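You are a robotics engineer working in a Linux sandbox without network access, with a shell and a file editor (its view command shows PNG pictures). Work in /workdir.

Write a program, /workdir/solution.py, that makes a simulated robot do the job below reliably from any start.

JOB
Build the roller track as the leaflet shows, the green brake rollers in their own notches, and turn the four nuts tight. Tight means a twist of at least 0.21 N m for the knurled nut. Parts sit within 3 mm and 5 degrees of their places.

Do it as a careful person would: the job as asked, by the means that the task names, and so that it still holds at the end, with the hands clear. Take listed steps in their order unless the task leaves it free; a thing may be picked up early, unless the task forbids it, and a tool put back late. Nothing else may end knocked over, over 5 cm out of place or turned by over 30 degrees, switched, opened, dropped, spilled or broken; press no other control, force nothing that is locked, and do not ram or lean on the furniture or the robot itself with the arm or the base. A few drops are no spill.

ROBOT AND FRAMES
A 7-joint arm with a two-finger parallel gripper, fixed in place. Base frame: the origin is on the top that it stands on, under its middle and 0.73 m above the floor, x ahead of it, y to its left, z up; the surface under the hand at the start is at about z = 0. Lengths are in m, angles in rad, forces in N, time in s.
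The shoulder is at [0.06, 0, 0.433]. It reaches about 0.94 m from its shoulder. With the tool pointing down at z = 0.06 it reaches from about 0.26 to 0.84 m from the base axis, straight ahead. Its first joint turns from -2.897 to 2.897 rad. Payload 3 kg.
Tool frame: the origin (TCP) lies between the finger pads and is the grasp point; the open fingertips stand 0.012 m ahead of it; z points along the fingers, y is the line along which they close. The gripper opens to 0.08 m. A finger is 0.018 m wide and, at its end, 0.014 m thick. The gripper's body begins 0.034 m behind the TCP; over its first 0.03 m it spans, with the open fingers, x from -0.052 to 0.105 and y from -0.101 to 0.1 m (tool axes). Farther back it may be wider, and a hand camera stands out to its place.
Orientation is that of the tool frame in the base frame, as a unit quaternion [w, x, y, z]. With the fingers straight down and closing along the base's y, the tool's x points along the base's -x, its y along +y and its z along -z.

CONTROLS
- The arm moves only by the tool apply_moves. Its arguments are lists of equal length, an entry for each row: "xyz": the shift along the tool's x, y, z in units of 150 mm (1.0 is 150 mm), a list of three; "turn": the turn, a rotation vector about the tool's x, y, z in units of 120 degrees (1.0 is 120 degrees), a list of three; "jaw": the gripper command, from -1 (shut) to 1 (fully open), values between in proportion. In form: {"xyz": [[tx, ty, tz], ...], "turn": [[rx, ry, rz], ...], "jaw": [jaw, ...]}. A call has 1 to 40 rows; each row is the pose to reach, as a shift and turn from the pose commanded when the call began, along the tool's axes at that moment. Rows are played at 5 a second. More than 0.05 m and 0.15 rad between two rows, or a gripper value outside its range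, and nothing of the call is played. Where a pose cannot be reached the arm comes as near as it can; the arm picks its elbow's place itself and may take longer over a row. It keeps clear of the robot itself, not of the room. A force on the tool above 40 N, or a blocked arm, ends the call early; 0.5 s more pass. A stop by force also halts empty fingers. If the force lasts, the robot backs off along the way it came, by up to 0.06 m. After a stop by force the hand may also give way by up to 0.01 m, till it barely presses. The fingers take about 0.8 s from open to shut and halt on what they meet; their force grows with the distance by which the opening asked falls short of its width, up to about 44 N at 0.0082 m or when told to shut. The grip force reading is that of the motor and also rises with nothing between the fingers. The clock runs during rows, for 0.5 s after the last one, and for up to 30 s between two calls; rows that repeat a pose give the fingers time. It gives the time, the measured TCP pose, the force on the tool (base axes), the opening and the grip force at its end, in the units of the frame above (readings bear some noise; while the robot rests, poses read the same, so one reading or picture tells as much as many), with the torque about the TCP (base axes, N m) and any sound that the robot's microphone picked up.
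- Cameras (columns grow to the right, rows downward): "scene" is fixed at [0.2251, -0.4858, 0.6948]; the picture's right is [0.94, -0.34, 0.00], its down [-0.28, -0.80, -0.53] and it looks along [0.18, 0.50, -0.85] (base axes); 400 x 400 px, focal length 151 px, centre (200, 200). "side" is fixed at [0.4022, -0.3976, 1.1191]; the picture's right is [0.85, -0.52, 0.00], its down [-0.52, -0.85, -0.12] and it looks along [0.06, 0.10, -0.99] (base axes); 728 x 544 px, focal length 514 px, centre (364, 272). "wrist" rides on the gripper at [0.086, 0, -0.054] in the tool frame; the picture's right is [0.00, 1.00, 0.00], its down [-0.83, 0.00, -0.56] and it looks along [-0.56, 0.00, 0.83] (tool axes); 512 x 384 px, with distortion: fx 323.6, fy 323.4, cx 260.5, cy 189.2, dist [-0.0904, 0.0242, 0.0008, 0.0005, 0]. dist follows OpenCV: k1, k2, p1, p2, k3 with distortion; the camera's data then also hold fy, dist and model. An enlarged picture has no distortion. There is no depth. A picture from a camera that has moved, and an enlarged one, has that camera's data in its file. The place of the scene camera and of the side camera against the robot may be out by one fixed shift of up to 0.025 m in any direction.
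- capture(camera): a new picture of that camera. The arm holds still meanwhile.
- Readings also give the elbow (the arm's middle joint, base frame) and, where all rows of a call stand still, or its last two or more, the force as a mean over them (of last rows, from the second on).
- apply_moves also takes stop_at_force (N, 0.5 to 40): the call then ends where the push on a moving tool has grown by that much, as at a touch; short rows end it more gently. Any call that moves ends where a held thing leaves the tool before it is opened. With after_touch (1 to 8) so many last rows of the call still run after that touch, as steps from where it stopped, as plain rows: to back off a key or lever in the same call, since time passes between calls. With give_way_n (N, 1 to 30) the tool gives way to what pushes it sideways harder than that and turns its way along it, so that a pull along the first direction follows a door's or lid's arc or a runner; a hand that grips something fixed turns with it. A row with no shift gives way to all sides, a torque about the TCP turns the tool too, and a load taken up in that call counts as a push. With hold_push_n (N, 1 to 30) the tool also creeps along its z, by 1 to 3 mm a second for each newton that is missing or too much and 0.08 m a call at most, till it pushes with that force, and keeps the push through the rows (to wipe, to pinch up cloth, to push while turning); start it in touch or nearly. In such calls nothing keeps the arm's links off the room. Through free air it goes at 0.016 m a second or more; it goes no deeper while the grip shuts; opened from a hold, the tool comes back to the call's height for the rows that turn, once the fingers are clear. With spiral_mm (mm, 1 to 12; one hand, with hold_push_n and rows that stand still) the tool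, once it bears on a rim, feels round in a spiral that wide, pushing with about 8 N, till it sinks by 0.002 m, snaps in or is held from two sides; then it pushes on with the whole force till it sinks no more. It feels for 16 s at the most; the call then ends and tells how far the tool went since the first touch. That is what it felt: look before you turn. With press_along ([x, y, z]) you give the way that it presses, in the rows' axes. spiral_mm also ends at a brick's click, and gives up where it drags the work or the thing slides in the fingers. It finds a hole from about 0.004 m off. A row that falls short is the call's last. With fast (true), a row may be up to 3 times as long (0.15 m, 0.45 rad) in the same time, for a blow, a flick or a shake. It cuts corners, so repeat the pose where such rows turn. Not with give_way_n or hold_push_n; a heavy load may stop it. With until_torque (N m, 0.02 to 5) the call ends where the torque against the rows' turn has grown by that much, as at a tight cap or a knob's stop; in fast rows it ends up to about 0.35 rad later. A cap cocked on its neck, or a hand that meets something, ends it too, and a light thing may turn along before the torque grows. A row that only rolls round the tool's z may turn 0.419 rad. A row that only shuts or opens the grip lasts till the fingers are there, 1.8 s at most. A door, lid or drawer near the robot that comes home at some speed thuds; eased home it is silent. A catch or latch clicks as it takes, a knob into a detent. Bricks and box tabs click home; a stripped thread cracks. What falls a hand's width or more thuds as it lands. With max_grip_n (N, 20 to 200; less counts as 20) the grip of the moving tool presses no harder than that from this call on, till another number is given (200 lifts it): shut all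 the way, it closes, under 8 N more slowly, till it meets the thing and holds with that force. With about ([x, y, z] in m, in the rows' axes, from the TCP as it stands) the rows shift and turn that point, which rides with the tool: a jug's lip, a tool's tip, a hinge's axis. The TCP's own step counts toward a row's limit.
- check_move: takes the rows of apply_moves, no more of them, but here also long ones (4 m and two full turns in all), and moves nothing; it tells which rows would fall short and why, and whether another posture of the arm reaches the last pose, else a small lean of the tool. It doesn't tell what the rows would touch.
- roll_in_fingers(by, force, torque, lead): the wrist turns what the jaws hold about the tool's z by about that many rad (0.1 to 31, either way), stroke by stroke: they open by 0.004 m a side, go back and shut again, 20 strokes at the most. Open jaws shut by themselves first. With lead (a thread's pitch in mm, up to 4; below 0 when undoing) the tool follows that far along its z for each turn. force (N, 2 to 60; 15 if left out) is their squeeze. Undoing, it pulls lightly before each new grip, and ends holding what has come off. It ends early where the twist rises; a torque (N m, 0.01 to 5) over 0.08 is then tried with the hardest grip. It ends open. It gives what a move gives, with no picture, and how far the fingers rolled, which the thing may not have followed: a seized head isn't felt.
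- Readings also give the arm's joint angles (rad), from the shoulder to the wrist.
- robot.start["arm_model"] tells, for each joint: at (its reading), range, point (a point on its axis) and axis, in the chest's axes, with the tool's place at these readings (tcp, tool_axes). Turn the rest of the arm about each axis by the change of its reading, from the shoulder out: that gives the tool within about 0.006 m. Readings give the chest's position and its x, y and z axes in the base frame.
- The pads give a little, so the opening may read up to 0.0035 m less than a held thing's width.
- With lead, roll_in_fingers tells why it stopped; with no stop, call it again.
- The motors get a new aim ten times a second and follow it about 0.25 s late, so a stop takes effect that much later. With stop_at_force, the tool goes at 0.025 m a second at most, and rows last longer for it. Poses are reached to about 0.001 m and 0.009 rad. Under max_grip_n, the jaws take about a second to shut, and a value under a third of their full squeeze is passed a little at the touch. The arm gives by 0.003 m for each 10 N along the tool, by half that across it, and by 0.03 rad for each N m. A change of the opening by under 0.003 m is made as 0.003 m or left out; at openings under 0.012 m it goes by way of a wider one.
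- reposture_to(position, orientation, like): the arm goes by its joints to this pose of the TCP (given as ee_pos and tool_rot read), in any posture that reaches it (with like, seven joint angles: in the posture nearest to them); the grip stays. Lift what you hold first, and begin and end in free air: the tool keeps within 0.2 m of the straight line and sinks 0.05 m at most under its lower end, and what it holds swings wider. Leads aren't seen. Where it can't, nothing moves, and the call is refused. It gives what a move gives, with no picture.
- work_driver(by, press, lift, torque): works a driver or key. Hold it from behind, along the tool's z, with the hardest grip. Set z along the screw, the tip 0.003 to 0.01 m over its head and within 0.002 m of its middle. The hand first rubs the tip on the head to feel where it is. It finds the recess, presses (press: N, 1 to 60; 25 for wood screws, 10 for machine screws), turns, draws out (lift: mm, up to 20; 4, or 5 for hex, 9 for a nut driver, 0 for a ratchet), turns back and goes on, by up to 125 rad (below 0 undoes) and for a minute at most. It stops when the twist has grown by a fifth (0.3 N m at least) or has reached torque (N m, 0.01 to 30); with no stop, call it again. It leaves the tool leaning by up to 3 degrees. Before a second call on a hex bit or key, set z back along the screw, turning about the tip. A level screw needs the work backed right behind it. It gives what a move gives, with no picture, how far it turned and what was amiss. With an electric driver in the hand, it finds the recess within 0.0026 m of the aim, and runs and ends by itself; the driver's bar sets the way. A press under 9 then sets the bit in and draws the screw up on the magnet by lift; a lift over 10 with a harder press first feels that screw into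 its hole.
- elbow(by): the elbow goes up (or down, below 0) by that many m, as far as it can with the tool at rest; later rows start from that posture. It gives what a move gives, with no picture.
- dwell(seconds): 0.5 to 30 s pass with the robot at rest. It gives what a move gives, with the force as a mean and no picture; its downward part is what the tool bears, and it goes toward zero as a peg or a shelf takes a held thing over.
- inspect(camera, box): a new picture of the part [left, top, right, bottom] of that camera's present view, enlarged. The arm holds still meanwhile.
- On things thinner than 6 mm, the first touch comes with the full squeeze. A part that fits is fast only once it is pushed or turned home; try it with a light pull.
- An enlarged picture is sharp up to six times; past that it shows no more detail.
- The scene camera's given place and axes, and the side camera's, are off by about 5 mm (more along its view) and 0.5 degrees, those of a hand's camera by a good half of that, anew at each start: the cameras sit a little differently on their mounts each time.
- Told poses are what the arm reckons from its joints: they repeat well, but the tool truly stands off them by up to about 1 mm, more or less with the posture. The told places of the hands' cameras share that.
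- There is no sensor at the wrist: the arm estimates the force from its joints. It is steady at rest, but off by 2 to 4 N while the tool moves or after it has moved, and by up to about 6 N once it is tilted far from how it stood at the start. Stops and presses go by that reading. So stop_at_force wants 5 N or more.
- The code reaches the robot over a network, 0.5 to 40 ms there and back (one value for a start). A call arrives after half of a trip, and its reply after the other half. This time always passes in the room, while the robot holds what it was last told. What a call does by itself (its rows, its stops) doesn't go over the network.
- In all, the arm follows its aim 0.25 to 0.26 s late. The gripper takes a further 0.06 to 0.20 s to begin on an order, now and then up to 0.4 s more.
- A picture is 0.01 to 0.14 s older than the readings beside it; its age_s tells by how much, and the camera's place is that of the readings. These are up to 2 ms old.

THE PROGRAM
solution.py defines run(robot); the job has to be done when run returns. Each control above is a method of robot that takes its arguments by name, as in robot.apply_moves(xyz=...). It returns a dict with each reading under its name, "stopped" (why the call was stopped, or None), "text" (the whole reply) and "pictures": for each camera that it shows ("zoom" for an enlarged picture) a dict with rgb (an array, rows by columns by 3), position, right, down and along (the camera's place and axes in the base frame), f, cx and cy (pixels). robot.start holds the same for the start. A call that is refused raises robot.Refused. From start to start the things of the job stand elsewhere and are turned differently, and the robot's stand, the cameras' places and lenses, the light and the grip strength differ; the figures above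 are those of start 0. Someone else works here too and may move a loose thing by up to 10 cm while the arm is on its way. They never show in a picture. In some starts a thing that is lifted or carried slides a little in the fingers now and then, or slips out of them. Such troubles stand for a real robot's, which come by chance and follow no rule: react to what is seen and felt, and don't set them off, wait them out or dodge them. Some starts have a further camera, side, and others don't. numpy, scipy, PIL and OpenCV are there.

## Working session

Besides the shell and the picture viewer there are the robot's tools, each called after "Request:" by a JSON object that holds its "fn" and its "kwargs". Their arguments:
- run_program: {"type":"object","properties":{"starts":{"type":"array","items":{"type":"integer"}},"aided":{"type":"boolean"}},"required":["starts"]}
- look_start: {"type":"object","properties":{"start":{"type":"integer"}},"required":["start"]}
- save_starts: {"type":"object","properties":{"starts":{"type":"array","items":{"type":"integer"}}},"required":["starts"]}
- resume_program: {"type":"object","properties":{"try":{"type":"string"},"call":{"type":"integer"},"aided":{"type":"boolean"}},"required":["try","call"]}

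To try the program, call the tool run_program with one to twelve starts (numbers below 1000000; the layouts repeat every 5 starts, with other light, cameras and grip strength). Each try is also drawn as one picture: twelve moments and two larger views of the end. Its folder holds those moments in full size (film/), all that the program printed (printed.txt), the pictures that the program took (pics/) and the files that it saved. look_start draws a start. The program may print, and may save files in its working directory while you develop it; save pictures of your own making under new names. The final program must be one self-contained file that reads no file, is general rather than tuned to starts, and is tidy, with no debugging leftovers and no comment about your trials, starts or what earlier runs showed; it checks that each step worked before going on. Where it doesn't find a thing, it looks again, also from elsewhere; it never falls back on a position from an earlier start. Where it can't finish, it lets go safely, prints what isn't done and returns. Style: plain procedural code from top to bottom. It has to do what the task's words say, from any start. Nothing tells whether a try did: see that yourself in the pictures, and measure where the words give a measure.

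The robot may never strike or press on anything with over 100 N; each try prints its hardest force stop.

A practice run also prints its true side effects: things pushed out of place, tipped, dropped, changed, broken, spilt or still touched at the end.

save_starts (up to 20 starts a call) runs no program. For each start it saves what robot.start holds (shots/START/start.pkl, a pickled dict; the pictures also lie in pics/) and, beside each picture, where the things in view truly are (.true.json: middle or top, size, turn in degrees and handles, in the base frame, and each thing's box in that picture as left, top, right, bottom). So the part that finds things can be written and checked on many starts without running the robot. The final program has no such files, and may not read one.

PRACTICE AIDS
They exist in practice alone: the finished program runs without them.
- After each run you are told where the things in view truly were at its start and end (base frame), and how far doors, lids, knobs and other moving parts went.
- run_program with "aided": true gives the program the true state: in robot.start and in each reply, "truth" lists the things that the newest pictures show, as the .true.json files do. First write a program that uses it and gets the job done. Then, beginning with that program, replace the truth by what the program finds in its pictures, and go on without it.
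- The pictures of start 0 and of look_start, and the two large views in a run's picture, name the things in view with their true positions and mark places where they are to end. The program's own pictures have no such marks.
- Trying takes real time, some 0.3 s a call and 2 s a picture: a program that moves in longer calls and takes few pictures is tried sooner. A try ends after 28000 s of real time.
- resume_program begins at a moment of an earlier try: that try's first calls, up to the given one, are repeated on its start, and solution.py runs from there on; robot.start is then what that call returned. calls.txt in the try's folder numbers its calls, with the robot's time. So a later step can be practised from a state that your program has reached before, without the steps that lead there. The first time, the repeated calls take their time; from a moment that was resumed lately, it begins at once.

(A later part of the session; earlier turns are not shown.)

```bash
cd /workdir; cat dev/p2_see.py
```

```text
# ---------------------------------------------------------------- seeing

def as_view(shot, camera):
    u, _, vt = np.linalg.svd(np.c_[shot['right'], shot['down'], shot['along']])
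    told = np.eye(4)
    told[:3, :3] = u @ vt
    told[:3, 3] = shot['position']
    if camera == 'wrist':
        told[:3, 3] = now['tool'][:3, 3] + told[:3, :3] @ LENS_IN_CAMERA_AXES
    rgb = cv2.GaussianBlur(shot['rgb'].astype(np.float32), (0, 0), 0.6)
    tone = np.log(cv2.GaussianBlur(rgb, (0, 0), 0.6) + 3)
    white = now['white'].setdefault(camera, np.median(tone.reshape(-1, 3), 0))
    fingers = blocks(now['tool'], finger_solids(now['width']), margin=0.002)
    return dict(rgb=rgb, tone=tone - white, told=told, camera=told @ now['mount'] if camera == 'wrist' else told,
                f=shot['f'], centre=np.array([shot['cx'], shot['cy']]) - 0.5, fingers=fingers)


def look(robot, camera='wrist', window=None):
    """An undistorted picture of the camera's whole view, or of a window of it."""
    height, width = now['shapes'][camera]
    reply = robot.inspect(camera=camera, box=window or [0, 0, width, height])
    return as_view(reply['pictures']['zoom'], camera)


def look_closer(robot, view, uv):
    """An enlarged picture round these pixels of a whole view of the hand camera."""
    height, width = now['shapes']['wrist']
    size = np.array([width, height])
    half = size / 2 * np.clip(1.5 * (np.ptp(uv, axis=0) / size).max(), 1 / 6, 1)
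    middle = view['centre'] + 1.04 * ((uv.min(0) + uv.max(0)) / 2 - view['centre'])
    middle = np.clip(middle, half, size - half)
    return look(robot, window=[int(v) for v in (*(middle - half), *(middle + half))])


def pixels(view, in_camera):
    return view['f'] * in_camera[..., :2] / in_camera[..., 2:] + view['centre']


def project(view, points):
    return pixels(view, apply(inv(view['camera']), points))


def on_plane(view, uv, height):
    """Where the lines of sight through these pixels meet a level plane."""
    rays = np.c_[(uv - view['centre']) / view['f'], np.ones(len(uv))] @ view['camera'][:3, :3].T
    eye = view['camera'][:3, 3]
    return eye + rays * ((height - eye[2]) / np.minimum(rays[:, 2], -1e-3))[:, None]


def sample(image, uv, mode=cv2.INTER_LINEAR):
    uv = uv.astype(np.float32)
    return cv2.remap(image, uv[..., 0], uv[..., 1], mode, borderMode=cv2.BORDER_REPLICATE)


def coloured(tone, colour):
    red, blue = tone[..., 0] - tone[..., 1], tone[..., 2] - tone[..., 1]
    if colour == 'blue':
        return (blue - red > 0.4) & (blue > 0.15)
    if colour == 'yellow':
        return (blue < -0.62) & (red > 0) & (red < 0.6)
    if colour == 'red':
        return (red > 0.7) & (blue > -0.4)
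    if colour == 'green':
        return (red < -0.4) & (blue < -0.1)
    return (np.abs(red) < 0.17) & (np.abs(blue) < 0.2)


def silhouette(view, to_camera, solid):
    """The corners of a convex solid's outline, in its own axes and in the picture."""
    depth = apply(to_camera, solid)[:, 2] - 0.015
    front = depth > 0
    if not front.any():
        return None
    if not front.all():
        a, b = solid[front][:, None], solid[~front][None]
        share = depth[front][:, None] / (depth[front][:, None] - depth[~front][None])
        solid = np.vstack([solid[front], (a + (b - a) * share[..., None]).reshape(-1, 3)])
    uv = pixels(view, apply(to_camera, solid))
    order = cv2.convexHull(uv.astype(np.float32), returnPoints=False)[:, 0]
    return solid[order], uv[order]


def cover(view, T, solids):
    """The pixels that these solids fill."""
    mask = np.zeros(view['rgb'].shape[:2], np.uint8)
    for solid in solids:
        hull = silhouette(view, inv(view['camera']) @ T, solid)
        if hull is not None:
            cv2.fillConvexPoly(mask, np.round(hull[1] * 8).astype(np.int32), 1, shift=3)
    return mask


def outline(view, T, solid):
    """Points evenly spread on a solid's outline: in its axes, in the picture, and the way outward."""
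    to_camera = inv(view['camera']) @ T
    hull = silhouette(view, to_camera, solid)
    if hull is None:
        return np.zeros((0, 3)), np.zeros((0, 2)), np.zeros((0, 2))
    corners, uv = (np.vstack([h, h[:1]]) for h in hull)
    depth = apply(to_camera, corners)[:, 2]
    run = np.r_[0, np.cumsum(norm(np.diff(uv, axis=0), axis=1))]
    spacing = np.clip(run[-1] / 30, 2, 5)
    at = np.arange(spacing / 2, run[-1], spacing)
    k = np.searchsorted(run, at) - 1
    t = (at - run[k]) / (run[k + 1] - run[k])
    t = t * depth[k] / (t * depth[k] + (1 - t) * depth[k + 1])
    points = corners[k] + (corners[k + 1] - corners[k]) * t[:, None]
    along = uv[k + 1] - uv[k]
    along /= norm(along, axis=1, keepdims=True)
    return points, pixels(view, apply(to_camera, points)), along[:, ::-1] * (1, -1)


def nearest_edges(view, uv, outward, tint, reach):
    """Searches across an outline for a step in colour; gives its offset and whether there is one."""
    steps = np.arange(-reach - 5, reach + 6)
    line = uv[:, None] + outward[:, None] * steps[None, :, None]
    along = outward[:, None, ::-1] * (1, -1)
    profile = np.mean([sample(view['rgb'], line + along * by) for by in (-1.5, 0, 1.5)], 0)
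    tone = np.log(profile + 6)
    step = (tone[:, 3:-7] + tone[:, 4:-6] - tone[:, 6:-4] - tone[:, 7:-3]) / 2
    if tint is None:
        slope = (tone[:, :-10] - tone[:, 3:-7] + tone[:, 7:-3] - tone[:, 10:]) / 2
        shade = np.maximum(np.abs(step.mean(2)) - np.abs(slope.mean(2)), 0)
        strength = np.minimum(0.7 * shade, 0.3) + 1.6 * norm(step - step.mean(2, keepdims=True), axis=2)
    else:
        strength = step @ np.array(tint, float)
    best = np.argmax(strength * (1 - 0.4 * (steps[5:-5] / reach) ** 2), 1)
    rows = np.arange(len(best))
    window = profile[rows[:, None], best[:, None] + np.arange(11)]
    inner, outer = window[:, 1:3].mean(1), window[:, 8:10].mean(1)
    inside = np.einsum('nkc,nc->n', window[:, 3:8] - outer[:, None], inner - outer)
    inside = inside / (((inner - outer) ** 2).sum(1) + 1e-6) - 2.5
    found = strength[rows, best] > (0.07 if tint is None else 0.15)
    return steps[5:-5][best] + np.where(np.abs(inside) < 1.5, inside, 0), found


def edges(view, part, T, reach, obstacles):
    """Pairs the points of a part's outline that should show with the edges found near them."""
    eye = apply(inv(T), view['camera'][:3, 3])
    height, width = view['rgb'].shape[:2]
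    filled = cover(view, T, part['solids'])
    marks = [mark for mark, facing in part['marks'] if (eye - mark[0]) @ facing > 0.2 * norm(eye - mark[0])]
    pairs = [(np.zeros((0, 3)), np.zeros((0, 2)), np.zeros((0, 2)), np.zeros(0, bool))]
    for solid, is_mark in [(s, False) for s in part['solids']] + [(m, True) for m in marks]:
        points, uv, outward = outline(view, T, solid)
        shown = (uv > 6).all(1) & (uv < (width - 7, height - 7)).all(1)
        shown &= ~hidden(view['camera'][:3, 3], apply(T, points), view['fingers'] + obstacles)
        if shown.any() and not is_mark:
            along = outward[:, ::-1] * (1, -1)
            beside = np.stack([uv + outward * a + along * b for a in (2.5, 5) for b in (-2, 0, 2)], 1)
            shown &= ~sample(filled, beside, cv2.INTER_NEAREST).any(1)
        if shown.any():
            points, uv, outward = points[shown], uv[shown], outward[shown]
            offset, found = nearest_edges(view, uv, outward, DARK if is_mark else part['tint'], reach)
            pairs.append((points, uv + outward * offset[:, None], outward, found))
    return [np.concatenate(column) for column in zip(*pairs)]


def misfit(view, T, pairs):
    points, uv, outward, found = pairs
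    return np.where(found, ((project(view, apply(T, points)) - uv) * outward).sum(1), 1e3)


def solve(residuals, x, play, scales):
    """Robust least squares over several views; play tells how far from zero each unknown may lie."""
    free = np.flatnonzero(play)
    prior = 1 / np.asarray(play, float)[free] ** 2
    scale = np.concatenate([np.full(len(r), s) for r, s in zip(residuals(x), scales)])
    x = x.copy()
    for _ in range(4):
        r = np.concatenate(residuals(x))
        J = np.stack([np.concatenate(residuals(x + 1e-6 * np.eye(len(x))[k])) - r for k in free], 1) / 1e-6
        weight = 0.25 / (1 + (r / scale) ** 2) ** 2
        x[free] -= np.linalg.solve(J.T @ (J * weight[:, None]) + np.diag(prior), J.T @ (weight * r) + prior * x[free])
    return x


def fit(views, part, guess, play, obstacles=(), slack=0.015):
    """The pose near the guess at which a part's outline lies on the edges, and how well it does.

    Besides the pose, each view may show the part a little too thick or thin. The agreement is the
    share of the outline that is matched, with the part's ends counting double.
    """
    x = np.zeros(6 + len(views))
    scales = [view['f'] / distance(guess, view['camera']) for view in views]
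    for share in (1, 0.6, 0.3, 0, 0):
        reaches = [int(np.clip(share * slack * scale, 3, 40)) for scale in scales]
        T = guess @ pose(x[:3], x[3:6])
        pairs = [edges(view, part, T, reach, list(obstacles)) for view, reach in zip(views, reaches)]
        if np.median([found.sum() for *_, found in pairs]) < 12:
            return guess, 0.0

        def residuals(x):
            T = guess @ pose(x[:3], x[3:6])
            return [misfit(v, T, p) + swell for v, p, swell in zip(views, pairs, x[6:])]

        x = solve(residuals, x, list(play) + [0.5] * len(views), [reach / 2 for reach in reaches])
    agreement = []
    for r, (points, *_), scale in zip(residuals(x), pairs, scales):
        matched = np.abs(r) < max(1.2, 0.0006 * scale)
        at_end = np.abs(points[:, 0]) > 0.39 * part['size'][0]
        shares = [matched[some].mean() for some, least in ((at_end, 8), (at_end | ~at_end, 0)) if some.sum() > least]
        agreement.append(np.mean(shares or 0))
    return guess @ pose(x[:3], x[3:6]), np.mean(agreement)


def calibrate(views, frame):
    """Finds the hand camera's true mounting together with the frame's pose."""
    play = [0.02, 0.02, 0, 0, 0, 0.1] + [0.004] * 3 + [0.006] * 3 + [0.5]
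    x = np.zeros(13)
    for reach in (16, 10, 6, 4, 3):
        pairs = [edges(view, FRAME, frame @ pose(x[:3], x[3:6]), reach, []) for view in views]

        def residuals(x):
            T, mount = frame @ pose(x[:3], x[3:6]), pose(x[6:9], x[9:12])
            return [misfit(dict(v, camera=v['told'] @ mount), T, p) + x[12] for v, p in zip(views, pairs)]

        x = solve(residuals, x, play, [reach / 2] * len(views))
        now['mount'] = pose(x[6:9], x[9:12])
        for view in views:
            view['camera'] = view['told'] @ now['mount']
    return frame @ pose(x[:3], x[3:6]), np.mean(np.abs(np.concatenate(residuals(x))) < 1.2)


def blobs(mask, least):
    """The outlines of a mask's patches, as pixels."""
    contours, _ = cv2.findContours(mask.astype(np.uint8), cv2.RETR_EXTERNAL, cv2.CHAIN_APPROX_NONE)
    return [c[:, 0].astype(float) for c in contours if cv2.contourArea(c) >= least]


def guesses_by_colour(view, part, masked, height):
    """The ends of the patches that have a part's colour and about its size."""
    mask = cv2.morphologyEx((coloured(view['tone'], part['colour']) & ~masked).astype(np.uint8),
                            cv2.MORPH_CLOSE, np.ones((3, 3), np.uint8))
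    length, width = part['size']
    found = []
    for uv in blobs(mask, 25):
        middle, sides, angle = cv2.minAreaRect(on_plane(view, uv, height)[:, :2].astype(np.float32))
        T = level((*middle, height), np.radians(angle) + (QUARTER if sides[0] < sides[1] else 0))
        short, long = sorted(sides)
        if 0.5 * length < long < 1.3 * length + 0.02 and 0.5 * width < short < width + 0.45 * length + 0.01:
            found.append(apply(T, [(s * long / 2, 0, 0) for s in SIDES]))
    return found


def from_above(view, part, masked, height, cell):
    """The picture as a map of a level plane: its points, their tones, which show and which have a part's colour."""
    steps = np.arange(-160, 161) * cell
    grid = np.dstack([*np.meshgrid(steps, steps), np.zeros((len(steps), len(steps)))])
    grid += on_plane(view, view['centre'][None], height)[0]
    in_camera = apply(inv(view['camera']), grid)
    in_camera[..., 2] = np.maximum(in_camera[..., 2], 1e-3)
    uv = pixels(view, in_camera)
    shown = (uv > 0).all(2) & (uv < view['rgb'].shape[1::-1]).all(2)
    tone = sample(view['tone'], uv)
    own = coloured(tone, part['colour']) & shown & (sample(masked.astype(np.uint8), uv, cv2.INTER_NEAREST) == 0)
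    return grid, tone, shown, own


def fullest_line(points):
    """A pose whose x axis runs through the most of these level points."""
    lines = [level(points.mean(0), yaw) for yaw in np.radians(np.arange(0, 180, 2))]
    offsets = np.arange(-1, 1, 0.002)
    counts = [np.histogram(apply(inv(T), points)[:, 1], offsets - 0.001)[0] for T in lines]
    counts = np.array([np.convolve(count, np.hanning(19), 'same') for count in counts])
    line, offset = np.unravel_index(counts.argmax(), counts.shape)
    return lines[line] @ pose((0, offsets[offset], 0))


def guesses_by_strips(view, part, masked, height):
    """The ends of what may be rails: unbroken strips of their colour, also measured off from either end."""
    grid, _, _, own = from_above(view, part, masked, height, 0.003)
    points, length = grid[own], part['size'][0]
    unused = np.ones(len(points), bool)
    found = []
    for _ in range(5):
        if unused.sum() < 200:
            break
        T = fullest_line(points[unused])
        for _ in range(3):
            along, across, _ = apply(inv(T), points).T
            strip = np.argsort(along)[np.abs(across[np.argsort(along)]) < 0.018]
            strip = max(np.split(strip, np.flatnonzero(np.diff(along[strip]) > 0.007) + 1), key=lambda k: unused[k].sum())
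            dx, dy, x, y = cv2.fitLine(points[strip, :2], cv2.DIST_L2, 0, 0.001, 0.001).ravel()
            T = level((x, y, height), np.arctan2(dy, dx))
        unused[strip] = False
        first, last = np.percentile(apply(inv(T), points[strip])[:, 0], (0.2, 99.8))
        if last - first > 0.3 * length:
            spans = (first, last), (first, first + length), (last - length, last)
            found += [apply(T, [(x, 0, 0) for x in span]) for span in spans]
    return found


def guesses_by_edges(view, part, masked, height):
    """The ends of what may be rollers: pairs of parallel edges with the right colour between them."""
    grid, tone, shown, own = from_above(view, part, masked, height, 0.0015)
    n = len(grid)
    tone = tone - 0.6 * tone.mean(2, keepdims=True)
    gx, gy = (cv2.Sobel(tone, cv2.CV_32F, *axis) / 4 * shown[..., None] for axis in ((1, 0), (0, 1)))
    xx, xy, yy = (gx * gx).sum(2), (gx * gy).sum(2), (gy * gy).sum(2)
    best, best_yaw = np.zeros((n, n), np.float32), np.zeros((n, n))
    for degrees in range(0, 180, 3):
        c, s = np.cos(np.radians(degrees)), np.sin(np.radians(degrees))
        along = np.sqrt(np.abs(c * c * xx + 2 * c * s * xy + s * s * yy))
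        across = np.sqrt(np.abs(s * s * xx - 2 * c * s * xy + c * c * yy))
        maps = np.dstack([np.clip(across - 2 * along, 0, 0.1) * 10, np.clip(along, 0, 0.15) / 0.15, own])
        turn = cv2.getRotationMatrix2D((n // 2, n // 2), degrees, 1)
        side, end, body = cv2.split(cv2.warpAffine(maps.astype(np.float32), turn, (n, n)))
        side = cv2.dilate(cv2.blur(side, (75, 1)), np.ones((3, 1), np.uint8))
        tips = cv2.dilate(cv2.blur(end, (1, 13)), np.ones((1, 9), np.uint8))
        score = np.minimum(np.roll(side, 9, 0), np.roll(side, -9, 0)) * cv2.blur(body, (81, 11)) ** 2
        score *= (0.3 + (np.roll(tips, 44, 1) + np.roll(tips, -44, 1)) / 2) * (1 - cv2.blur(end, (75, 9)))
        score = cv2.warpAffine(score, turn, (n, n), flags=cv2.WARP_INVERSE_MAP | cv2.INTER_LINEAR)
        best_yaw[score > best] = np.radians(degrees)
        best = np.maximum(best, score)
    found = []
    while best.max() > 0.1 and len(found) < 16:
        at = np.unravel_index(best.argmax(), best.shape)
        T = level(grid[at], best_yaw[at])
        best[(np.abs(apply(inv(T), grid)[..., :2]) < (0.09, 0.014)).all(2)] = 0
        eye = apply(inv(T), view['camera'][:3, 3])
        parallax = 0.011 * eye[0] / norm(eye[1:])  # the side that shows is nearer than the axis
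        found.append(ends(part, T @ pose((parallax, 0, 0))))
    return found


def guesses(view, part, height, known):
    """The ends of all that may be a part of this kind at about this height, but for the known things."""
    masked = cover(view, now['tool'], finger_solids(now['width']))
    for kind, T in known:
        if kind['colour'] == part['colour'] and not is_roller(kind):
            masked |= cover(view, T, kind['solids'])
    masked = cv2.dilate(masked, np.ones((5, 5), np.uint8)) > 0
    finder = guesses_by_edges if is_roller(part) else guesses_by_strips if part is RAIL else guesses_by_colour
    found = finder(view, part, masked, height)
    return [guess for guess in found if not coincides(view, part, between(*guess), known, 0.008)]


def coincides(view, part, T, things, within):
    """Tells whether a part at this pose would show where one of these things of its shape does."""
    uv = project(view, ends(part, T))
    return any(kind['size'] == part['size'] and overlap(part, between(*on_plane(view, uv, U[2, 3])), U, within)
               for kind, U in things)


def lies(view, part, guess):
    """The poses, at any height and slant, in which a part would show where the guess does."""
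    for heights in itertools.product(part['heights'], repeat=2):
        if np.ptp(heights) < 0.4 * part['size'][0]:
            T = between(*on_plane(view, project(view, guess), np.array(heights)))
            yield from (T @ lie for lie in part['lies'])


def bench():
    """Axes on the bench under the frame's middle: x along the frame, y toward the leaflet behind it."""
    return level((*now['frame'][:2, 3], 0), now['ahead'] - QUARTER)


def leaflet():
    """The room that is left to the leaflet, which leans back."""
    return blocks(bench() @ pose((0, 0.125, 0), (-0.49, 0, 0)), [box((-0.33, 0.33), (0, 0.2), (0, 0.31))])


def obstacles(part=None, T=None):
    """All that is known to stand on the bench, but for this loose part."""
    things = now['placed'] + [(kind, U) for kind, U in now['loose'] if kind is not part or not overlap(part, T, U)]
    studs = [box((x - 0.004, x + 0.004), (y - 0.004, y + 0.004), (0, STUD_TOP)) for x, y in STUDS]
    found = blocks(now['frame'], FRAME['solids'] + studs) + leaflet()
    for kind, U in things:
        found += blocks(U, kind['solids'], is_roller(kind))
    for kind, U in now['nests'] + now['loose']:
        found += nest_round(kind, U)
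    return found


def nest_round(part, T):
    return blocks(level((*T[:2, 3], part['rest']), heading(T)), part['nest']) if at_rest(part, T) else []


def at_rest(part, T):
    """Tells whether a part lies level, at the height at which it was laid out."""
    return abs(T[2, 3] - part['rest']) < 0.0045 and abs(T[2, 0]) < 0.04 and T[2, 2] > 0.99


def gleam(view, T):
    """How much brighter than both of its flanks the brightest line along a roller is."""
    eye = apply(inv(T), view['camera'][:3, 3])
    across = np.array([0, -eye[2], eye[1]]) / norm(eye[1:])
    points = np.linspace(-0.055, 0.055, 23)[:, None, None] * (1, 0, 0) + np.linspace(-0.0115, 0.0115, 13)[:, None] * across
    profile = np.median(sample(view['tone'], project(view, apply(T, points))).mean(2), 0)
    peak = profile.argmax()
    return profile[peak] - max(profile[:peak + 1].min(), profile[peak:].min())


def painted(view, part, T):
    """The share of a part's place in the picture that has its colour."""
    inside = cover(view, T, part['solids']) > 0
    return (coloured(view['tone'], part['colour']) & inside).sum() / (inside.sum() + 1)


def supported(part, T):
    """The pose shifted up and aside till the part is out of the bench and the things that it lies on."""
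    around = obstacles(part, T) + BENCH_TOP
    core = np.linspace(-0.3, 0.3, 9)[:, None] * (part['size'][0], 0, 0)
    nudges = [pose(apply(level((0, 0, 0), heading(T)), (0, aside, 0.0007))) for aside in both_ways(0.001)]
    for _ in range(20):
        if clearance(apply(T, core), around) < np.ptp(part['solids'][0], axis=0).min() / 2 - 0.0015:
            T = max((nudge @ T for nudge in nudges), key=lambda U: clearance(apply(U, core), around))
    return T


def believable(views, part, T):
    """Tells that a part at this pose is inside nothing else, that most of it shows, and that it has its finish."""
    around = obstacles(part, T)
    if distance(supported(part, T), T) > 0.008 or T[2, 3] > 0.1:
        return False
    if not any(gleam(view, T) > 0.22 if part is STEEL else painted(view, part, T) > 0.4 for view in views):
        return False
    return any(len(edges(view, part, T, 3, around)[0]) > 0.55 * len(edges(view, part, T, 3, [])[0]) for view in views)


def best_fits(views, part, starts, play, least, known):
    """Fits a part from all these starts; gives the different poses that agree well enough, the best first."""
    slack = 0.015 if part is STOP else 0.008
    fits = [fit(views, part, T, play, obstacles(part, T) + nest_round(part, T), slack) for T in starts]
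    found = []
    for T, agreement in sorted(fits, key=lambda pair: -pair[1]):
        taken = known + [(part, U) for U in found]
        if agreement > least and not all(coincides(view, part, T, taken, 0.014) for view in views):
            found += [T] if believable(views, part, T) else []
    return found


def detect(view, part):
    """The poses of the parts of a kind that lie as they were laid out."""
    starts = [between(*guess) for guess in guesses(view, part, part['rest'], now['placed'])]
    return best_fits([view], part, starts, part['play'], 0.5, now['placed'])


def detect_astray(views, part, hint, within, least):
    """The poses of the parts of a kind, not known as yet, that lie anyhow near a hint."""
    known = now['placed'] + now['loose']
    starts = [T for view in views for guess in guesses(view, part, hint[2, 3], known)
              if distance(between(*guess), hint) < within for T in lies(view, part, guess)]
    found = best_fits(views, part, starts, part['stray'], least, known)
    if part is NUT:  # from above it looks much the same either way up, so both ways get a close start
        starts = found + [level(T[:3, 3]) @ lie for T in found for lie in part['lies']]
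        found = best_fits(views, part, starts, part['stray'], least, known)
    return [supported(part, T) for T in found]


def in_sight(view, points):
    """Tells whether all these points are in the picture and clear of the fingers."""
    height, width = view['rgb'].shape[:2]
    uv = project(view, points)
    inside = (uv > 8).all() and (uv < (width - 8, height - 8)).all()
    ahead = (apply(inv(view['camera']), points)[:, 2] > 0).all()
    return inside and ahead and not hidden(view['camera'][:3, 3], points, view['fingers']).any()


def ends(part, T):
    return apply(T, [(s * part['size'][0] / 2, 0, 0) for s in SIDES])


def take_stock(view, parts):
    """Brings the list of loose parts up to date with what a picture shows."""
    for part in parts:
        found = detect(view, part)
        whole = [T for T in found if in_sight(view, ends(part, T))]
        kept = [(kind, T) for kind, T in now['loose'] if kind is not part or not any(overlap(part, T, U) for U in whole)]
        cut = [T for T in found if not any(overlap(part, T, U) for U in whole + [U for kind, U in kept if kind is part])]
        now['loose'] = kept + [(part, T) for T in whole + (cut if part is not NUT else [])]


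def overlap(part, A, B, within=0.018):
    """Tells whether two sightings of a kind of part are of the same one."""
    along, across, _ = np.abs(difference(level(A[:3, 3], heading(A)), B)[0])
    parallel = part is NUT or abs(np.sin(heading(A) - heading(B))) < 0.35
    return parallel and across < within and along < max(within, part['size'][0] / 2)


# ---------------------------------------------------------------- the leaflet

def read_drawing(view):
    """The green rollers' notches, if the picture's middle shows the track drawn from above."""
    tone = view['tone']
    masks = {colour: coloured(tone, colour) for colour in ('yellow', 'green', 'blue')}
    masks['red'] = (tone[..., 0] - tone[..., 1] > 0.5) & (tone[..., 2] - tone[..., 1] > -0.35)
    ink = cv2.dilate(np.any(list(masks.values()), axis=0).astype(np.uint8), np.ones((9, 9), np.uint8))
    middle = np.array(ink.shape[::-1]) / 2
    patches = [uv for uv in blobs(ink, 5000) if cv2.pointPolygonTest(uv.astype(np.float32), tuple(middle), False) > 0]
    if not patches:
        return None
    drawing = cv2.fillPoly(np.zeros_like(ink), [patches[0].astype(np.int32)], 1) > 0
    rails, reds, greens = (sorted(blobs(masks[c] & drawing, 60), key=len)[::-1] for c in ('yellow', 'red', 'green'))
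    if len(rails) < 2 or not reds or len(greens) < 2:
        return None
    hull = cv2.convexHull(np.vstack(rails).astype(np.float32))[:, 0]
    rectangle = cv2.boxPoints(cv2.minAreaRect(hull))
    corners = np.array([hull[np.argmin(norm(hull - corner, axis=1))] for corner in rectangle])
    if norm(corners[0] - corners[1]) < norm(corners[1] - corners[2]):
        corners = np.roll(corners, 1, axis=0)
    plan = cv2.getPerspectiveTransform(corners, np.float32([(-0.2, -0.091), (0.2, -0.091), (0.2, 0.091), (-0.2, 0.091)]))
    red, *greens = (cv2.perspectiveTransform(uv[None], plan)[0] for uv in reds[:1] + greens[:2])
    places = np.array([(uv.min(0) + uv.max(0)) / 2 for uv in [red] + greens])
    places[:, 0] *= np.sign(places[0, 0])
    notches = [int(np.argmin(np.abs(NOTCHES - x))) for x in places[1:, 0]]
    errors = places - [(x, 0) for x in (SLOT, *NOTCHES[notches])]
    square = all(np.ptp(uv[:, 0]) < 0.036 and np.ptp(uv[:, 1]) > 0.11 for uv in greens)
    return sorted(notches) if square and np.abs(errors).max() < 0.009 and notches[0] != notches[1] else None


def ink(view):
    """The pixels that are clearly coloured, with the gaps between near ones closed."""
    tone = view['tone']
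    strong = (np.ptp(tone, axis=2) > 0.33).astype(np.uint8)
    size = int(view['f'] / 80) | 1
    return cv2.morphologyEx(strong, cv2.MORPH_CLOSE, np.ones((size, size), np.uint8))


def drawings(view):
    """The outlines of the patches of print that may show the track, the most nearly oblong first."""
    found = []
    for uv in blobs(ink(view), 600):
        hull = cv2.convexHull(uv.astype(np.float32))
        short, long = sorted(cv2.minAreaRect(hull)[1])
        if 1.5 < long / short < 4 and long < 200:
            found.append((cv2.contourArea(hull) / (short * long), uv))
    return [uv for _, uv in sorted(found, key=lambda pair: -pair[0])]
```

```bash
cd /workdir; cat dev/dbg.py; cat dev/t_t.py; cat dev/t_flip.py; cat dev/t_flip2.py; ls runs | tail -30; cat dev/tw.py
```

```text
# ================================================================ DEV ONLY
import pickle, base64, time, traceback
np.set_printoptions(precision=4, suppress=True, linewidth=170)
PARTS = {p['name']: p for p in (STEEL, GREEN, STOP, RAIL, NUT)}
D = dict(n=0, calls=0, clock=0, truth={}, log=open('log.txt', 'w'), depth=0, t0=time.time())
def desc(T): return None if T is None else np.r_[T[:3,3]*1e3,np.degrees(Rotation.from_matrix(T[:3,:3]).as_euler('ZYX'))].round(1).tolist()
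def log(*a): print(f"[{D['calls']:4d} {D['clock']:6.1f}]", ' ' * D['depth'], *a, file=D['log'], flush=True)
def freeze(o):
    if isinstance(o, dict):
        if 'solids' in o: return ('PART', o['name'])
        return {k: freeze(v) for k, v in o.items() if k != 'reply'}
    if isinstance(o, (list, tuple)): return type(o)(freeze(v) for v in o)
    return o
def thaw(o):
    if isinstance(o, tuple) and len(o) == 2 and isinstance(o[0], str) and o[0] == 'PART': return PARTS[o[1]]
    if isinstance(o, dict): return {k: thaw(v) for k, v in o.items()}
    if isinstance(o, (list, tuple)): return type(o)(thaw(v) for v in o)
    return o
def brief(o):
    if isinstance(o, np.ndarray): return str(desc(o)) if o.shape == (4, 4) else str(o.round(4).tolist()) if o.size < 8 else 'arr'
    if isinstance(o, dict): return o['name'] if 'solids' in o else f"view{o.get('n')}" if 'tone' in o else 'dict'
    if isinstance(o, (list, tuple)): return '(' + ', '.join(brief(v) for v in o[:8]) + ')'
    if isinstance(o, (float, np.floating)): return f'{o:.4g}'
    return '' if isinstance(o, Spy) else str(o)
class Spy:
    def __init__(s, robot): s.r = robot; s.start = robot.start; s.Refused = robot.Refused
    def __getattr__(s, name):
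        def call(**kw):
            try: r = getattr(s.r, name)(**kw)
            except s.Refused as e: log('REFUSED', name, str(e)[:200]); raise
            D['calls'] += 1
            if name == 'check_move' and 'short' in r['text']: log('check', len(kw['xyz']), r['text'][:400].replace('\n', ' '))
            if 'left the tool' in str(r.get('stopped')): print(D['calls'], 'DROP', now['held'] and now['held']['part']['name'], r['ee_pos'])
            D['calls'] += 0; D['clock'] = r.get('clock', D['clock']); D['reply'] = r
            if 'joint angles' in r and abs(r['joint angles'][4]) > D.get('j5', (0,))[0]: D['j5'] = (abs(r['joint angles'][4]), D['calls'])
            if r.get('truth') is not None: D['truth'] = r['truth']
            if name in ('apply_moves', 'roll_in_fingers', 'reposture_to', 'dwell', 'elbow'):
                opts = {k: v for k, v in kw.items() if k not in ('xyz', 'turn', 'jaw')}
                snd = [l for l in r['text'].split('\n') if 'sound' in l.lower() or 'heard' in l.lower()]
                w, x, y, z = r['tool_rot']; T = pose(r['ee_pos'], Rotation.from_quat([x, y, z, w]).as_rotvec())
                log('.', name[:5], len(kw.get('xyz', [])), opts or '', desc(T @ DOWN), 'w', r['width'], 'F', r['ft_force'], 'M', r['torque'][2], 'q', np.round(r['joint angles'], 1).tolist() if len(kw.get('xyz', [])) > 4 or name != 'apply_moves' else '', r['stopped'] or '', r.get('fingers rolled', ''), *snd)
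            return r
        return call
_as_view = as_view
def as_view(shot, camera):
    v = _as_view(shot, camera); D['n'] += 1; v['n'] = D['n']
    if now['held'] and D['truth']:
        H = now['tool'] @ now['held']['pose']
        t = min(D['truth'], key=lambda t: norm(np.array(t['centre']) - H[:3, 3]))
        log('truth held', t['name'], 'minus belief', ((np.array(t['centre']) - H[:3, 3]) * 1e3).round(1).tolist(), 'yaw', t['yaw'], 'tilt', t.get('tilt'))
    T = now['tool']; x, y, z, w = Rotation.from_matrix(T[:3, :3]).as_quat()
    pickle.dump(dict(shot, state=dict(ee_pos=T[:3, 3], tool_rot=[w, x, y, z], width=now['width']), truth=D['truth'], which=camera, now=freeze(now)), open(f"v{D['n']:03d}.pkl", 'wb'))
    log('view', D['n'], camera)
    return v
def trace(name):
    f = globals().get(name)
    if f is None: return
    def g(*a, **k):
        loud = name not in QUIET
        if name == 'install': pickle.dump(freeze(now), open(f"s{D['calls']:04d}.state", 'wb'))
        if loud: log(name, brief(a))
        D['depth'] += 1
        try: r = f(*a, **k)
        finally: D['depth'] -= 1
        if name == 'take_stock': log('stock', brief(a), [(p['name'][:5], [int(round(v)) for v in desc(T)[:4]]) for p, T in now['loose'] if p in a[1]] if False else '; '.join(f"{p['name'][:5]} {[int(round(v)) for v in desc(T)[:4]]}" for p, T in now['loose'] if any(p is q for q in a[1])))
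        elif name == 'fit':
            if D.get('stack', [''])[-1] not in ('detect', 'see_held', 'detect_astray'): log('fit', brief(a[:3]), '->', brief(r))
        elif name == 'see_held': log('held', desc(now['tool'] @ now['held']['pose']), 'in', desc(DOWN @ now['held']['pose']))
        elif name == 'handiest': log('handiest', r[0] is not None and desc(r[0] @ DOWN), r[1])
        elif name != 'detect': log('<-', name, brief(r))
        if name in SHOW and r is False: D['bad'] = D.get('bad', 0) + 1
        if D.get('bad', 0) > globals().get('MAXBAD', 16): D['bad'] = 0; raise RuntimeError('too many failures')
        if name in SHOW and not (r is True or (name == 'tighten' and all(r)) or name == 'read_leaflet'): print(f"{D['calls']} {name} {brief(a)[3:45]} -> {brief(r)[:30]}")
        return r
    def h(*a, **k):
        st = D.setdefault('stack', [''])
        if name == 'fit': return g(*a, **k)
        st.append(name)
        try: return g(*a, **k)
        finally: st.pop()
    globals()[name] = h
QUIET = ('fit', 'take_stock', 'detect', 'calibrate', 'see_held', 'aim', 'settle', 'read_drawing', 'handiest')
SHOW = ('search', 'set_down', 'feel_in', 'find_frame', 'read_leaflet', 'install', 'pick', 'insert', 'tighten', 'sits_right')
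for _n in 'find_frame read_leaflet read_drawing calibrate survey locate search examine detect_astray pick handiest aim insert feel_in set_down sits_right tighten install fit take_stock detect see_held'.split(): trace(_n)
_run = run
def run(robot):
    spy = Spy(robot)
    try:
        if 'trial' in globals(): trial(spy)
        else: _run(spy)
    except Exception:
        traceback.print_exc(file=D['log']); print(traceback.format_exc().strip().split('\n')[-1][:200])
    print('clock', D['clock'], 'calls', D['calls'], 'views', D['n'], 'real', round(time.time() - D['t0']), 'j5', D.get('j5'))
    D['log'].flush()
def begin(robot):
    note(robot.start); now['shapes'] = dict(wrist=(384, 512), scene=(400, 400))
    if 'STATE' in globals():
        now.update(thaw(pickle.loads(base64.b64decode(STATE)))); note(robot.start)
# torque against the nut's true angle
def nut_yaw(p):
    t = [t for t in D['truth'] if 'nut' in t['name'] and norm(np.array(t['centre'][:2]) - p[:2]) < .01]
    return (t[0]['yaw'], {k: v for k, v in t[0].items() if k not in ('name', 'box', 'corners')}) if t else (None, None)
def tighten(robot, seat):
    first, last = stroke_at(seat)
    start = hand(apply(now['frame'] @ seat, (0, 0, 0.008)), first); p = start[:3, 3]
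    now['held'] = None
    jaws(robot, 0.036); move(robot, start); settle(robot, start)
    ys = []
    for turned in np.arange(0, 44, first - last):
        move(robot, start)
        if distance(now['tool'], start) > 0.002: settle(robot, start)
        spin(robot, first - last)
        if turned > 32: look(robot); ys.append(nut_yaw(p)[0])
    log('RES spins', ys, nut_yaw(p)[1])
    for sign in (1, 1, -1):
        move(robot, start); settle(robot, start)
        if sign < 0: move(robot, start @ pose(turn=(0, 0, .7)))
        base = now['reply']['torque'][2]
        jaws(robot, 0); o = []
        for k in range(16):
            move(robot, now['tool'] @ pose(turn=(0, 0, sign * .045)))
            o.append(f"{now['reply']['torque'][2]:.2f}/{nut_yaw(p)[0]:.0f}")
        g = now['reply']['gripper_force']
        jaws(robot, .036); look(robot)
        log('RES', sign, 'base', base, ' '.join(o), 'rel', now['reply']['torque'][2], nut_yaw(p)[0], 'grip', g)
    move(robot, raised(now['tool'], 0.03), step=0.015); jaws(robot, 0.08)
    return True, True
def trial(robot):
    begin(robot)
    find_frame(robot); survey(robot)
    todo = steps([1, 4])
    for part, seat in (todo[1][1], todo[2][0], todo[2][2]): install(robot, part, seat)
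from off import *
import re
cases=[];ims=[]
for d in sorted(glob.glob('/workdir/runs/0[345]*')):
    try: L=open(d+'/log.txt').read().split('\n')
    except FileNotFoundError: continue
    for i,l in enumerate(L):
        m=re.search(r'detect_astray \(\(view(\d+), view(\d+), view(\d+)\), nut',l)
        if not m: continue
        r=re.search(r'detect_astray \(\[([^\]]*)\]',L[i+1])
        if not r: continue
        p=np.array(eval(r.group(1)));T=np.eye(4);T[:3,3]=p[:3]/1e3;T[:3,:3]=Rotation.from_euler('ZYX',p[3:],degrees=True).as_matrix()
        if abs(T[2,2])>.85: cases.append((d,[int(g) for g in m.groups()],T))
print(len(cases))
pickle.dump(cases,open('/tmp/flip.pkl','wb'))
for k,(d,ns,T) in enumerate(cases):
    v=load(f'{d}/v{ns[1]:03d}.pkl');u=project(v,T[None,:3,3])[0]
    c=cv2.resize(cv2.getRectSubPix(canvas(v),(70,70),tuple(map(float,u))),None,fx=2,fy=2,interpolation=cv2.INTER_CUBIC)
    cv2.putText(c,f"{k} {'up' if T[2,2]>0 else 'DOWN'} {T[2,3]*1e3:.0f}",(2,12),0,.45,(0,0,255),1);ims.append(c)
mont(ims,'/workdir/v/a.png',10,1)
from off import *
cases=pickle.load(open('/tmp/flip.pkl','rb'))
def soft(views,T):
    o=[]
    for v in views:
        r=misfit(v,T,edges(v,NUT,T,3,obstacles(NUT,T)));r=r-np.median(r[np.abs(r)<5]) if (np.abs(r)<5).any() else r
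        o.append(np.mean(1/(1+(r/.6)**2)) if len(r) else 0)
    return np.mean(o)
for k,(d,ns,T) in enumerate(cases):
    views=[load(f'{d}/v{n:03d}.pkl') for n in ns]
    now['nests']=now.get('nests',[])
    res=[]
    for lie in NUT['lies'][:2]:
        best=None
        for dz in (0,.002,-.002):
            U,ag=fit(views,NUT,level(T[:3,3]+(0,0,dz))@lie,NUT['stray'],obstacles(NUT,T),.008)
            if best is None or ag>best[1]: best=(U,ag)
        U,ag=best
        res.append(f"{ag:.2f} soft {soft(views,U):.2f} z {U[2,3]*1e3:4.1f} tilt {np.degrees(np.arccos(abs(U[2,2]))):4.1f}")
    print(k,d[-11:],'up  ' if T[2,2]>0 else 'DOWN',' | '.join(res))
047_start2
048_start2
049_start0
049_start3
050_start37
050_start38
050_start39
050_start40
050_start41
050_start42
050_start43
050_start44
050_start45
050_start46
051_start1
051_start2
051_start3
052_start39
052_start40
052_start47
052_start48
052_start49
052_start50
052_start51
052_start52
052_start53
052_start54
053_start47
053_start48
053_start53
import re,sys,glob
for d in sorted(glob.glob(f'/workdir/runs/{sys.argv[1]}*')):
    L=open(d+'/log.txt').read().split('\n');o=[]
    for i,l in enumerate(L):
        if re.search(r'\] +tighten \(',l): s=i
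        if '<- tighten' in l:
            seg=L[s:i];M=lambda x:float(re.search(r' M (\S+)',x).group(1))
            a=[x for x in seg if '. apply' in x]
            k=max(j for j,x in enumerate(a) if '. apply 10' in x)
            rolls=''.join('T' if 'twist at' in x else 'F' if 'passed its' in x else '.' for x in seg if '. roll' in x)
            spins=sum(bool(re.search(r'\. apply (10|14) ',x)) and 'w 0.03' in x for x in seg)
            o.append(f"{M(a[k-1]):5.2f} {M(a[k]):5.2f} {M(a[k+1]):5.2f} d={M(a[k])-M(a[k+1]):4.2f} {rolls:10s}")
    print(d[-2:],' | '.join(o))
```

```bash
cd /workdir; grep -h RES runs/053*/log.txt | cut -c1-330; python3 dev/tw.py 052; grep -m3 -h "roll_" runs/052_start47/log.txt | cut -c1-400; cat runs/052_start47/printed.txt | tail -5; ls runs/052_start47
```

```text
[ 116  206.3]   RES spins [151.0, 61.0, -40.0, -110.0, -115.0, -119.0, -120.0] {'centre': [0.289, -0.286, 0.071], 'size': [0.028, 0.028, 0.017], 'yaw': -120.0, 'tilt': 0, 'foot_top_z': [0.063, 0.08]}
[ 136  220.5]   RES 1 base 0.05 0.06/-120 0.04/-120 -0.07/-120 -0.12/-120 -0.03/-120 0.48/-120 0.43/-121 0.49/-124 0.50/-124 0.33/-124 0.44/-124 0.55/-124 0.41/-125 0.28/-125 0.25/-125 0.25/-125 rel 0.0 -125.0 grip 37.0
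[ 157  236.3]   RES 1 base 0.01 0.04/-125 0.08/-125 0.14/-125 0.05/-125 -0.07/-125 -0.13/-125 0.06/-125 0.36/-125 0.62/-125 0.47/-125 0.51/-125 0.37/-126 0.23/-126 0.33/-126 0.37/-126 0.22/-126 rel -0.01 -126.0 grip 37.0
[ 178  253.2]   RES -1 base -0.16 -0.14/-126 -0.14/-126 0.00/-126 0.05/-126 0.04/-126 0.06/-126 0.12/-126 -0.36/-126 -0.46/-125 -0.38/-122 -0.49/-120 -0.35/-117 -0.22/-114 -0.23/-112 -0.29/-109 -0.20/-106 rel -0.04 -106.0 grip 37.1
[ 312  462.8]   RES spins [-19.0, -65.0, -109.0, -154.0, 160.0, 115.0, 70.0, 26.0, -20.0, -50.0, -50.0, -51.0, -52.0] {'centre': [0.661, -0.286, 0.071], 'size': [0.028, 0.028, 0.017], 'yaw': -52.0, 'tilt': 0, 'foot_top_z': [0.063, 0.08]}
[ 333  477.8]   RES 1 base -0.03 0.32/-52 0.33/-52 0.50/-52 0.41/-53 0.21/-53 0.25/-53 0.26/-53 0.17/-53 0.03/-53 0.10/-53 0.06/-53 -0.05/-53 -0.09/-53 -0.23/-53 -0.06/-53 0.49/-53 rel 0.01 -53.0 grip 36.8
[ 357  496.7]   RES 1 base 0.09 0.54/-55 0.45/-56 0.32/-56 0.34/-56 0.32/-56 0.22/-57 0.31/-57 0.15/-57 0.19/-57 0.08/-57 -0.02/-57 0.16/-57 -0.01/-57 -0.06/-57 -0.17/-57 -0.09/-57 rel 0.11 -57.0 grip 37.5
[ 379  515.1]   RES -1 base 0.05 -0.49/-54 -0.23/-52 -0.43/-49 -0.30/-46 -0.28/-43 -0.16/-41 -0.12/-38 -0.27/-35 -0.14/-32 -0.13/-29 -0.09/-26 -0.14/-23 -0.03/-21 0.03/-18 -0.11/-15 -0.02/-13 rel 0.0 -13.0 grip 36.8
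[ 118  210.4]   RES spins [-174.0, 82.0, -28.0, -87.0, -92.0, -93.0, -94.0] {'centre': [0.289, -0.286, 0.071], 'size': [0.028, 0.028, 0.017], 'yaw': -94.0, 'tilt': 0, 'foot_top_z': [0.063, 0.08]}
[ 138  224.4]   RES 1 base -0.23 0.01/-94 0.10/-94 0.14/-95 0.10/-95 -0.07/-95 -0.09/-95 0.03/-95 -0.01/-95 -0.19/-95 -0.21/-95 -0.17/-95 -0.22/-95 -0.14/-95 0.34/-95 0.30/-97 0.33/-97 rel -0.16 -97.0 grip 27.8
[ 160  241.0]   RES 1 base -0.16 -0.02/-97 0.13/-98 0.06/-98 0.10/-98 -0.04/-98 -0.02/-98 0.01/-98 -0.12/-98 -0.13/-98 -0.12/-98 -0.30/-98 -0.13/-98 -0.37/-98 0.03/-98 0.28/-98 0.35/-98 rel -0.07 -98.0 grip 27.7
[ 183  259.3]   RES -1 base -0.14 -0.14/-98 -0.38/-97 -0.53/-95 -0.49/-93 -0.35/-90 -0.38/-87 -0.40/-85 -0.30/-82 -0.40/-79 -0.12/-76 -0.16/-73 -0.21/-70 -0.01/-68 -0.28/-65 -0.08/-63 -0.08/-60 rel -0.08 -60.0 grip 27.9
[ 320  473.8]   RES spins [70.0, 25.0, -19.0, -65.0, -110.0, -155.0, 160.0, 115.0, 70.0, 25.0, -19.0, -27.0, -29.0] {'centre': [0.661, -0.286, 0.071], 'size': [0.028, 0.028, 0.017], 'yaw': -29.0, 'tilt': 0, 'foot_top_z': [0.063, 0.08]}
[ 340  487.8]   RES 1 base -0.18 0.01/-29 0.02/-29 -0.15/-29 -0.06/-29 -0.29/-29 -0.04/-29 0.42/-30 0.34/-32 0.17/-35 0.41/-36 0.32/-37 0.39/-37 0.23/-37 0.17/-37 0.23/-37 0.12/-38 rel -0.19 -38.0 grip 28.2
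[ 362  504.9]   RES 1 base -0.14 0.06/-38 0.07/-38 -0.07/-38 -0.19/-38 -0.19/-38 -0.17/-38 -0.25/-38 -0.20/-38 -0.08/-38 0.27/-38 0.52/-39 0.34/-39 0.16/-39 0.22/-39 0.25/-39 0.17/-40 rel -0.08 -40.0 grip 27.4
[ 383  521.9]   RES -1 base 0.01 -0.09/-40 -0.15/-40 -0.19/-40 0.01/-40 -0.18/-40 -0.60/-39 -0.32/-37 -0.33/-34 -0.45/-31 -0.28/-29 -0.37/-26 -0.31/-24 -0.21/-21 -0.23/-18 -0.26/-15 -0.27/-13 rel -0.14 -13.0 grip 27.7
[ 118  210.7]   RES spins [-165.0, 106.0, 15.0, -74.0, -82.0, -84.0, -85.0] {'centre': [0.289, -0.286, 0.071], 'size': [0.028, 0.028, 0.017], 'yaw': -85.0, 'tilt': 0, 'foot_top_z': [0.063, 0.08]}
[ 142  228.2]   RES 1 base -0.04 0.32/-85 0.10/-86 0.07/-86 0.13/-86 0.06/-86 -0.21/-86 -0.29/-85 0.04/-85 -0.04/-85 0.59/-85 0.75/-87 0.66/-88 0.46/-88 0.52/-88 0.55/-89 0.40/-89 rel 0.16 -89.0 grip 36.4
[ 163  244.6]   RES 1 base 0.19 0.32/-89 0.38/-89 0.35/-89 0.31/-89 0.40/-89 -0.04/-89 0.10/-89 0.12/-89 -0.22/-89 -0.17/-89 0.13/-89 0.59/-90 0.53/-90 0.50/-90 0.52/-90 0.65/-90 rel 0.27 -91.0 grip 36.9
[ 185  262.9]   RES -1 base 0.29 0.39/-91 0.34/-91 0.13/-91 -0.07/-91 -0.26/-90 -0.48/-88 -0.43/-86 -0.55/-83 -0.43/-81 -0.27/-78 0.05/-75 -0.05/-72 -0.02/-69 0.24/-66 0.14/-64 0.23/-61 rel 0.26 -61.0 grip 37.1
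[ 319  476.8]   RES spins [24.0, -20.0, -65.0, -110.0, -155.0, 160.0, 115.0, 70.0, 25.0, -19.0, -29.0, -30.0, -33.0] {'centre': [0.661, -0.286, 0.071], 'size': [0.028, 0.028, 0.017], 'yaw': -33.0, 'tilt': 0, 'foot_top_z': [0.063, 0.08]}
[ 339  491.3]   RES 1 base 0.09 0.41/-33 0.07/-33 0.12/-33 0.03/-33 -0.07/-33 0.03/-33 0.05/-33 0.51/-33 0.47/-35 0.65/-37 0.88/-39 0.70/-41 0.61/-41 0.49/-42 0.63/-42 0.33/-42 rel 0.09 -42.0 grip 37.4
[ 360  507.8]   RES 1 base 0.16 0.33/-42 0.38/-42 0.39/-42 0.32/-42 0.32/-42 0.22/-42 0.04/-42 0.11/-42 -0.12/-42 0.01/-42 0.29/-42 0.51/-42 0.66/-44 0.55/-44 0.57/-44 0.59/-44 rel 0.18 -44.0 grip 37.1
[ 382  525.7]   RES -1 base -0.06 0.23/-44 0.23/-44 0.21/-44 -0.20/-44 -0.19/-43 -0.14/-41 -0.29/-38 -0.01/-35 -0.23/-32 -0.17/-30 -0.18/-27 0.16/-24 0.03/-22 -0.14/-19 0.30/-16 0.01/-14 rel 0.12 -14.0 grip 37.1
39 -0.20 -0.04  0.03 d=-0.07 ..TT       | -0.15  0.51 -0.03 d=0.54 .....TT    |  0.04 -0.22 -0.12 d=-0.10 ........TT | -0.06  0.26 -0.18 d=0.44 ........TT
40  0.03  0.02 -0.11 d=0.13 ..T.T      |  0.12 -0.17 -0.05 d=-0.12 ..TT       | -0.18  0.22 -0.04 d=0.26 ........TT | -0.09  0.04 -0.04 d=0.08 ........T.....T
47 -0.30  0.46 -0.06 d=0.52 ..TT       |  0.15 -0.18  0.03 d=-0.21 ...TT      | -0.18  0.63 -0.01 d=0.64 ........TT | -0.01  0.24  0.03 d=0.21 .......TT 
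48 -0.19 -0.15 -0.12 d=-0.03 ..TT       |  0.04 -0.21 -0.01 d=-0.20 ..TT       | -0.12  0.09 -0.01 d=0.10 ........T.......................T |  0.04  0.09 -0.08 d=0.17 .........T..............................T
49 -0.10  0.02 -0.13 d=0.15 ..TT       | -0.24  0.23 -0.11 d=0.34 ..TT       | -0.10 -0.39 -0.22 d=-0.17 ......TT   | -0.30  0.26 -0.27 d=0.53 ......TT  
50  0.11  0.11  0.01 d=0.10 ..TT       |  0.13 -0.05 -0.07 d=0.02 ..TT       | -0.01  0.13 -0.05 d=0.18 ........TT | -0.07  0.00 -0.01 d=0.01 ........T..T
51  0.15  0.47  0.31 d=0.16 ..TT       | -0.07  0.39  0.23 d=0.16 ...TT      |  0.22  0.35  0.19 d=0.16 .........TT |  0.06  0.30  0.13 d=0.17 ..............T.T
52 -0.10  0.21 -0.01 d=0.22 ..T.T      | -0.24  0.18  0.05 d=0.13 ...TT      | -0.15  0.23  0.16 d=0.07 .........T.T |  0.03 -0.20 -0.04 d=-0.16 .........T.....T
53  0.29 -0.13  0.05 d=-0.18 ..TT       |  0.36 -0.09 -0.07 d=-0.02 ...TT      |  0.12  0.21  0.09 d=0.12 .......T.................T | -0.16  0.56  0.08 d=0.48 ........TT
54 -0.13 -0.23 -0.14 d=-0.09 ..TT       | -0.36  0.16 -0.06 d=0.22 ...TT      |  0.00  0.13 -0.12 d=0.25 .........TT | -0.06  0.20 -0.13 d=0.33 ..............T......T
[ 381  500.4]    . roll_ 0 {'by': np.float64(1.8000000000000003), 'force': 20, 'torque': 0.231, 'lead': 1.0} [289.3, -286.2, 78.5, 39.0, -0.3, -0.1] w 0.0407 F [0.2, -0.3, 0.0] M -0.06 q [-1.0, 0.5, -0.0, 2.7, -0.5, -0.1, -1.2]  1.798
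[ 383  512.0]    . roll_ 0 {'by': np.float64(1.8000000000000003), 'force': 20, 'torque': 0.231, 'lead': 1.0} [289.0, -286.1, 78.8, 39.0, 0.3, 0.1] w 0.0427 F [0.3, 0.0, 0.8] M -0.01 q [-1.0, 0.5, -0.1, 2.7, -0.5, -0.0, -1.2]  1.798
[ 385  532.2]    . roll_ 0 {'by': np.float64(1.8000000000000003), 'force': 20, 'torque': 0.231, 'lead': 1.0} [289.2, -286.5, 79.3, 87.6, -0.1, -0.1] w 0.0422 F [1.0, -0.4, 1.0] M 0.06 q [-1.1, 0.5, 0.0, 2.6, -0.9, 0.0, -1.7] the twist at the wrist rose to the torque asked for 1.466
201 feel_in green roller, 0.03988) -> None
607 set_down  -> [265.0, -389.6, 9.1, 13.3, 0.1
616 search nut, [265.0, -389.6, 9.1, 13.3, 0.1, 0.1]) -> ([264.7, -388.9, 8.3, -0.0, -0
The track is built and its nuts are tight.
clock 1323.4 calls 733 views 78 real 1485 j5 (1.785, 214)
calls.txt
film
film.png
log.txt
pics
printed.txt
s0027.state
s0047.state
s0069.state
s0092.state
s0113.state
s0205.state
s0226.state
s0246.state
s0265.state
s0285.state
s0305.state
s0325.state
s0394.state
s0466.state
s0585.state
solution.py
v001.pkl
v002.pkl
v003.pkl
v004.pkl
v005.pkl
v006.pkl
v007.pkl
v008.pkl
v009.pkl
v010.pkl
v011.pkl
v012.pkl
v013.pkl
v014.pkl
v015.pkl
v016.pkl
v017.pkl
v018.pkl
v019.pkl
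v020.pkl
v021.pkl
v022.pkl
v023.pkl
v024.pkl
v025.pkl
v026.pkl
v027.pkl
v028.pkl
v029.pkl
v030.pkl
v031.pkl
v032.pkl
v033.pkl
v034.pkl
v035.pkl
v036.pkl
v037.pkl
v038.pkl
v039.pkl
v040.pkl
v041.pkl
v042.pkl
v043.pkl
v044.pkl
v045.pkl
v046.pkl
v047.pkl
v048.pkl
v049.pkl
v050.pkl
v051.pkl
v052.pkl
v053.pkl
v054.pkl
v055.pkl
v056.pkl
v057.pkl
v058.pkl
v059.pkl
v060.pkl
v061.pkl
v062.pkl
v063.pkl
v064.pkl
v065.pkl
v066.pkl
v067.pkl
v068.pkl
v069.pkl
v070.pkl
v071.pkl
v072.pkl
v073.pkl
v074.pkl
v075.pkl
v076.pkl
v077.pkl
v078.pkl
```

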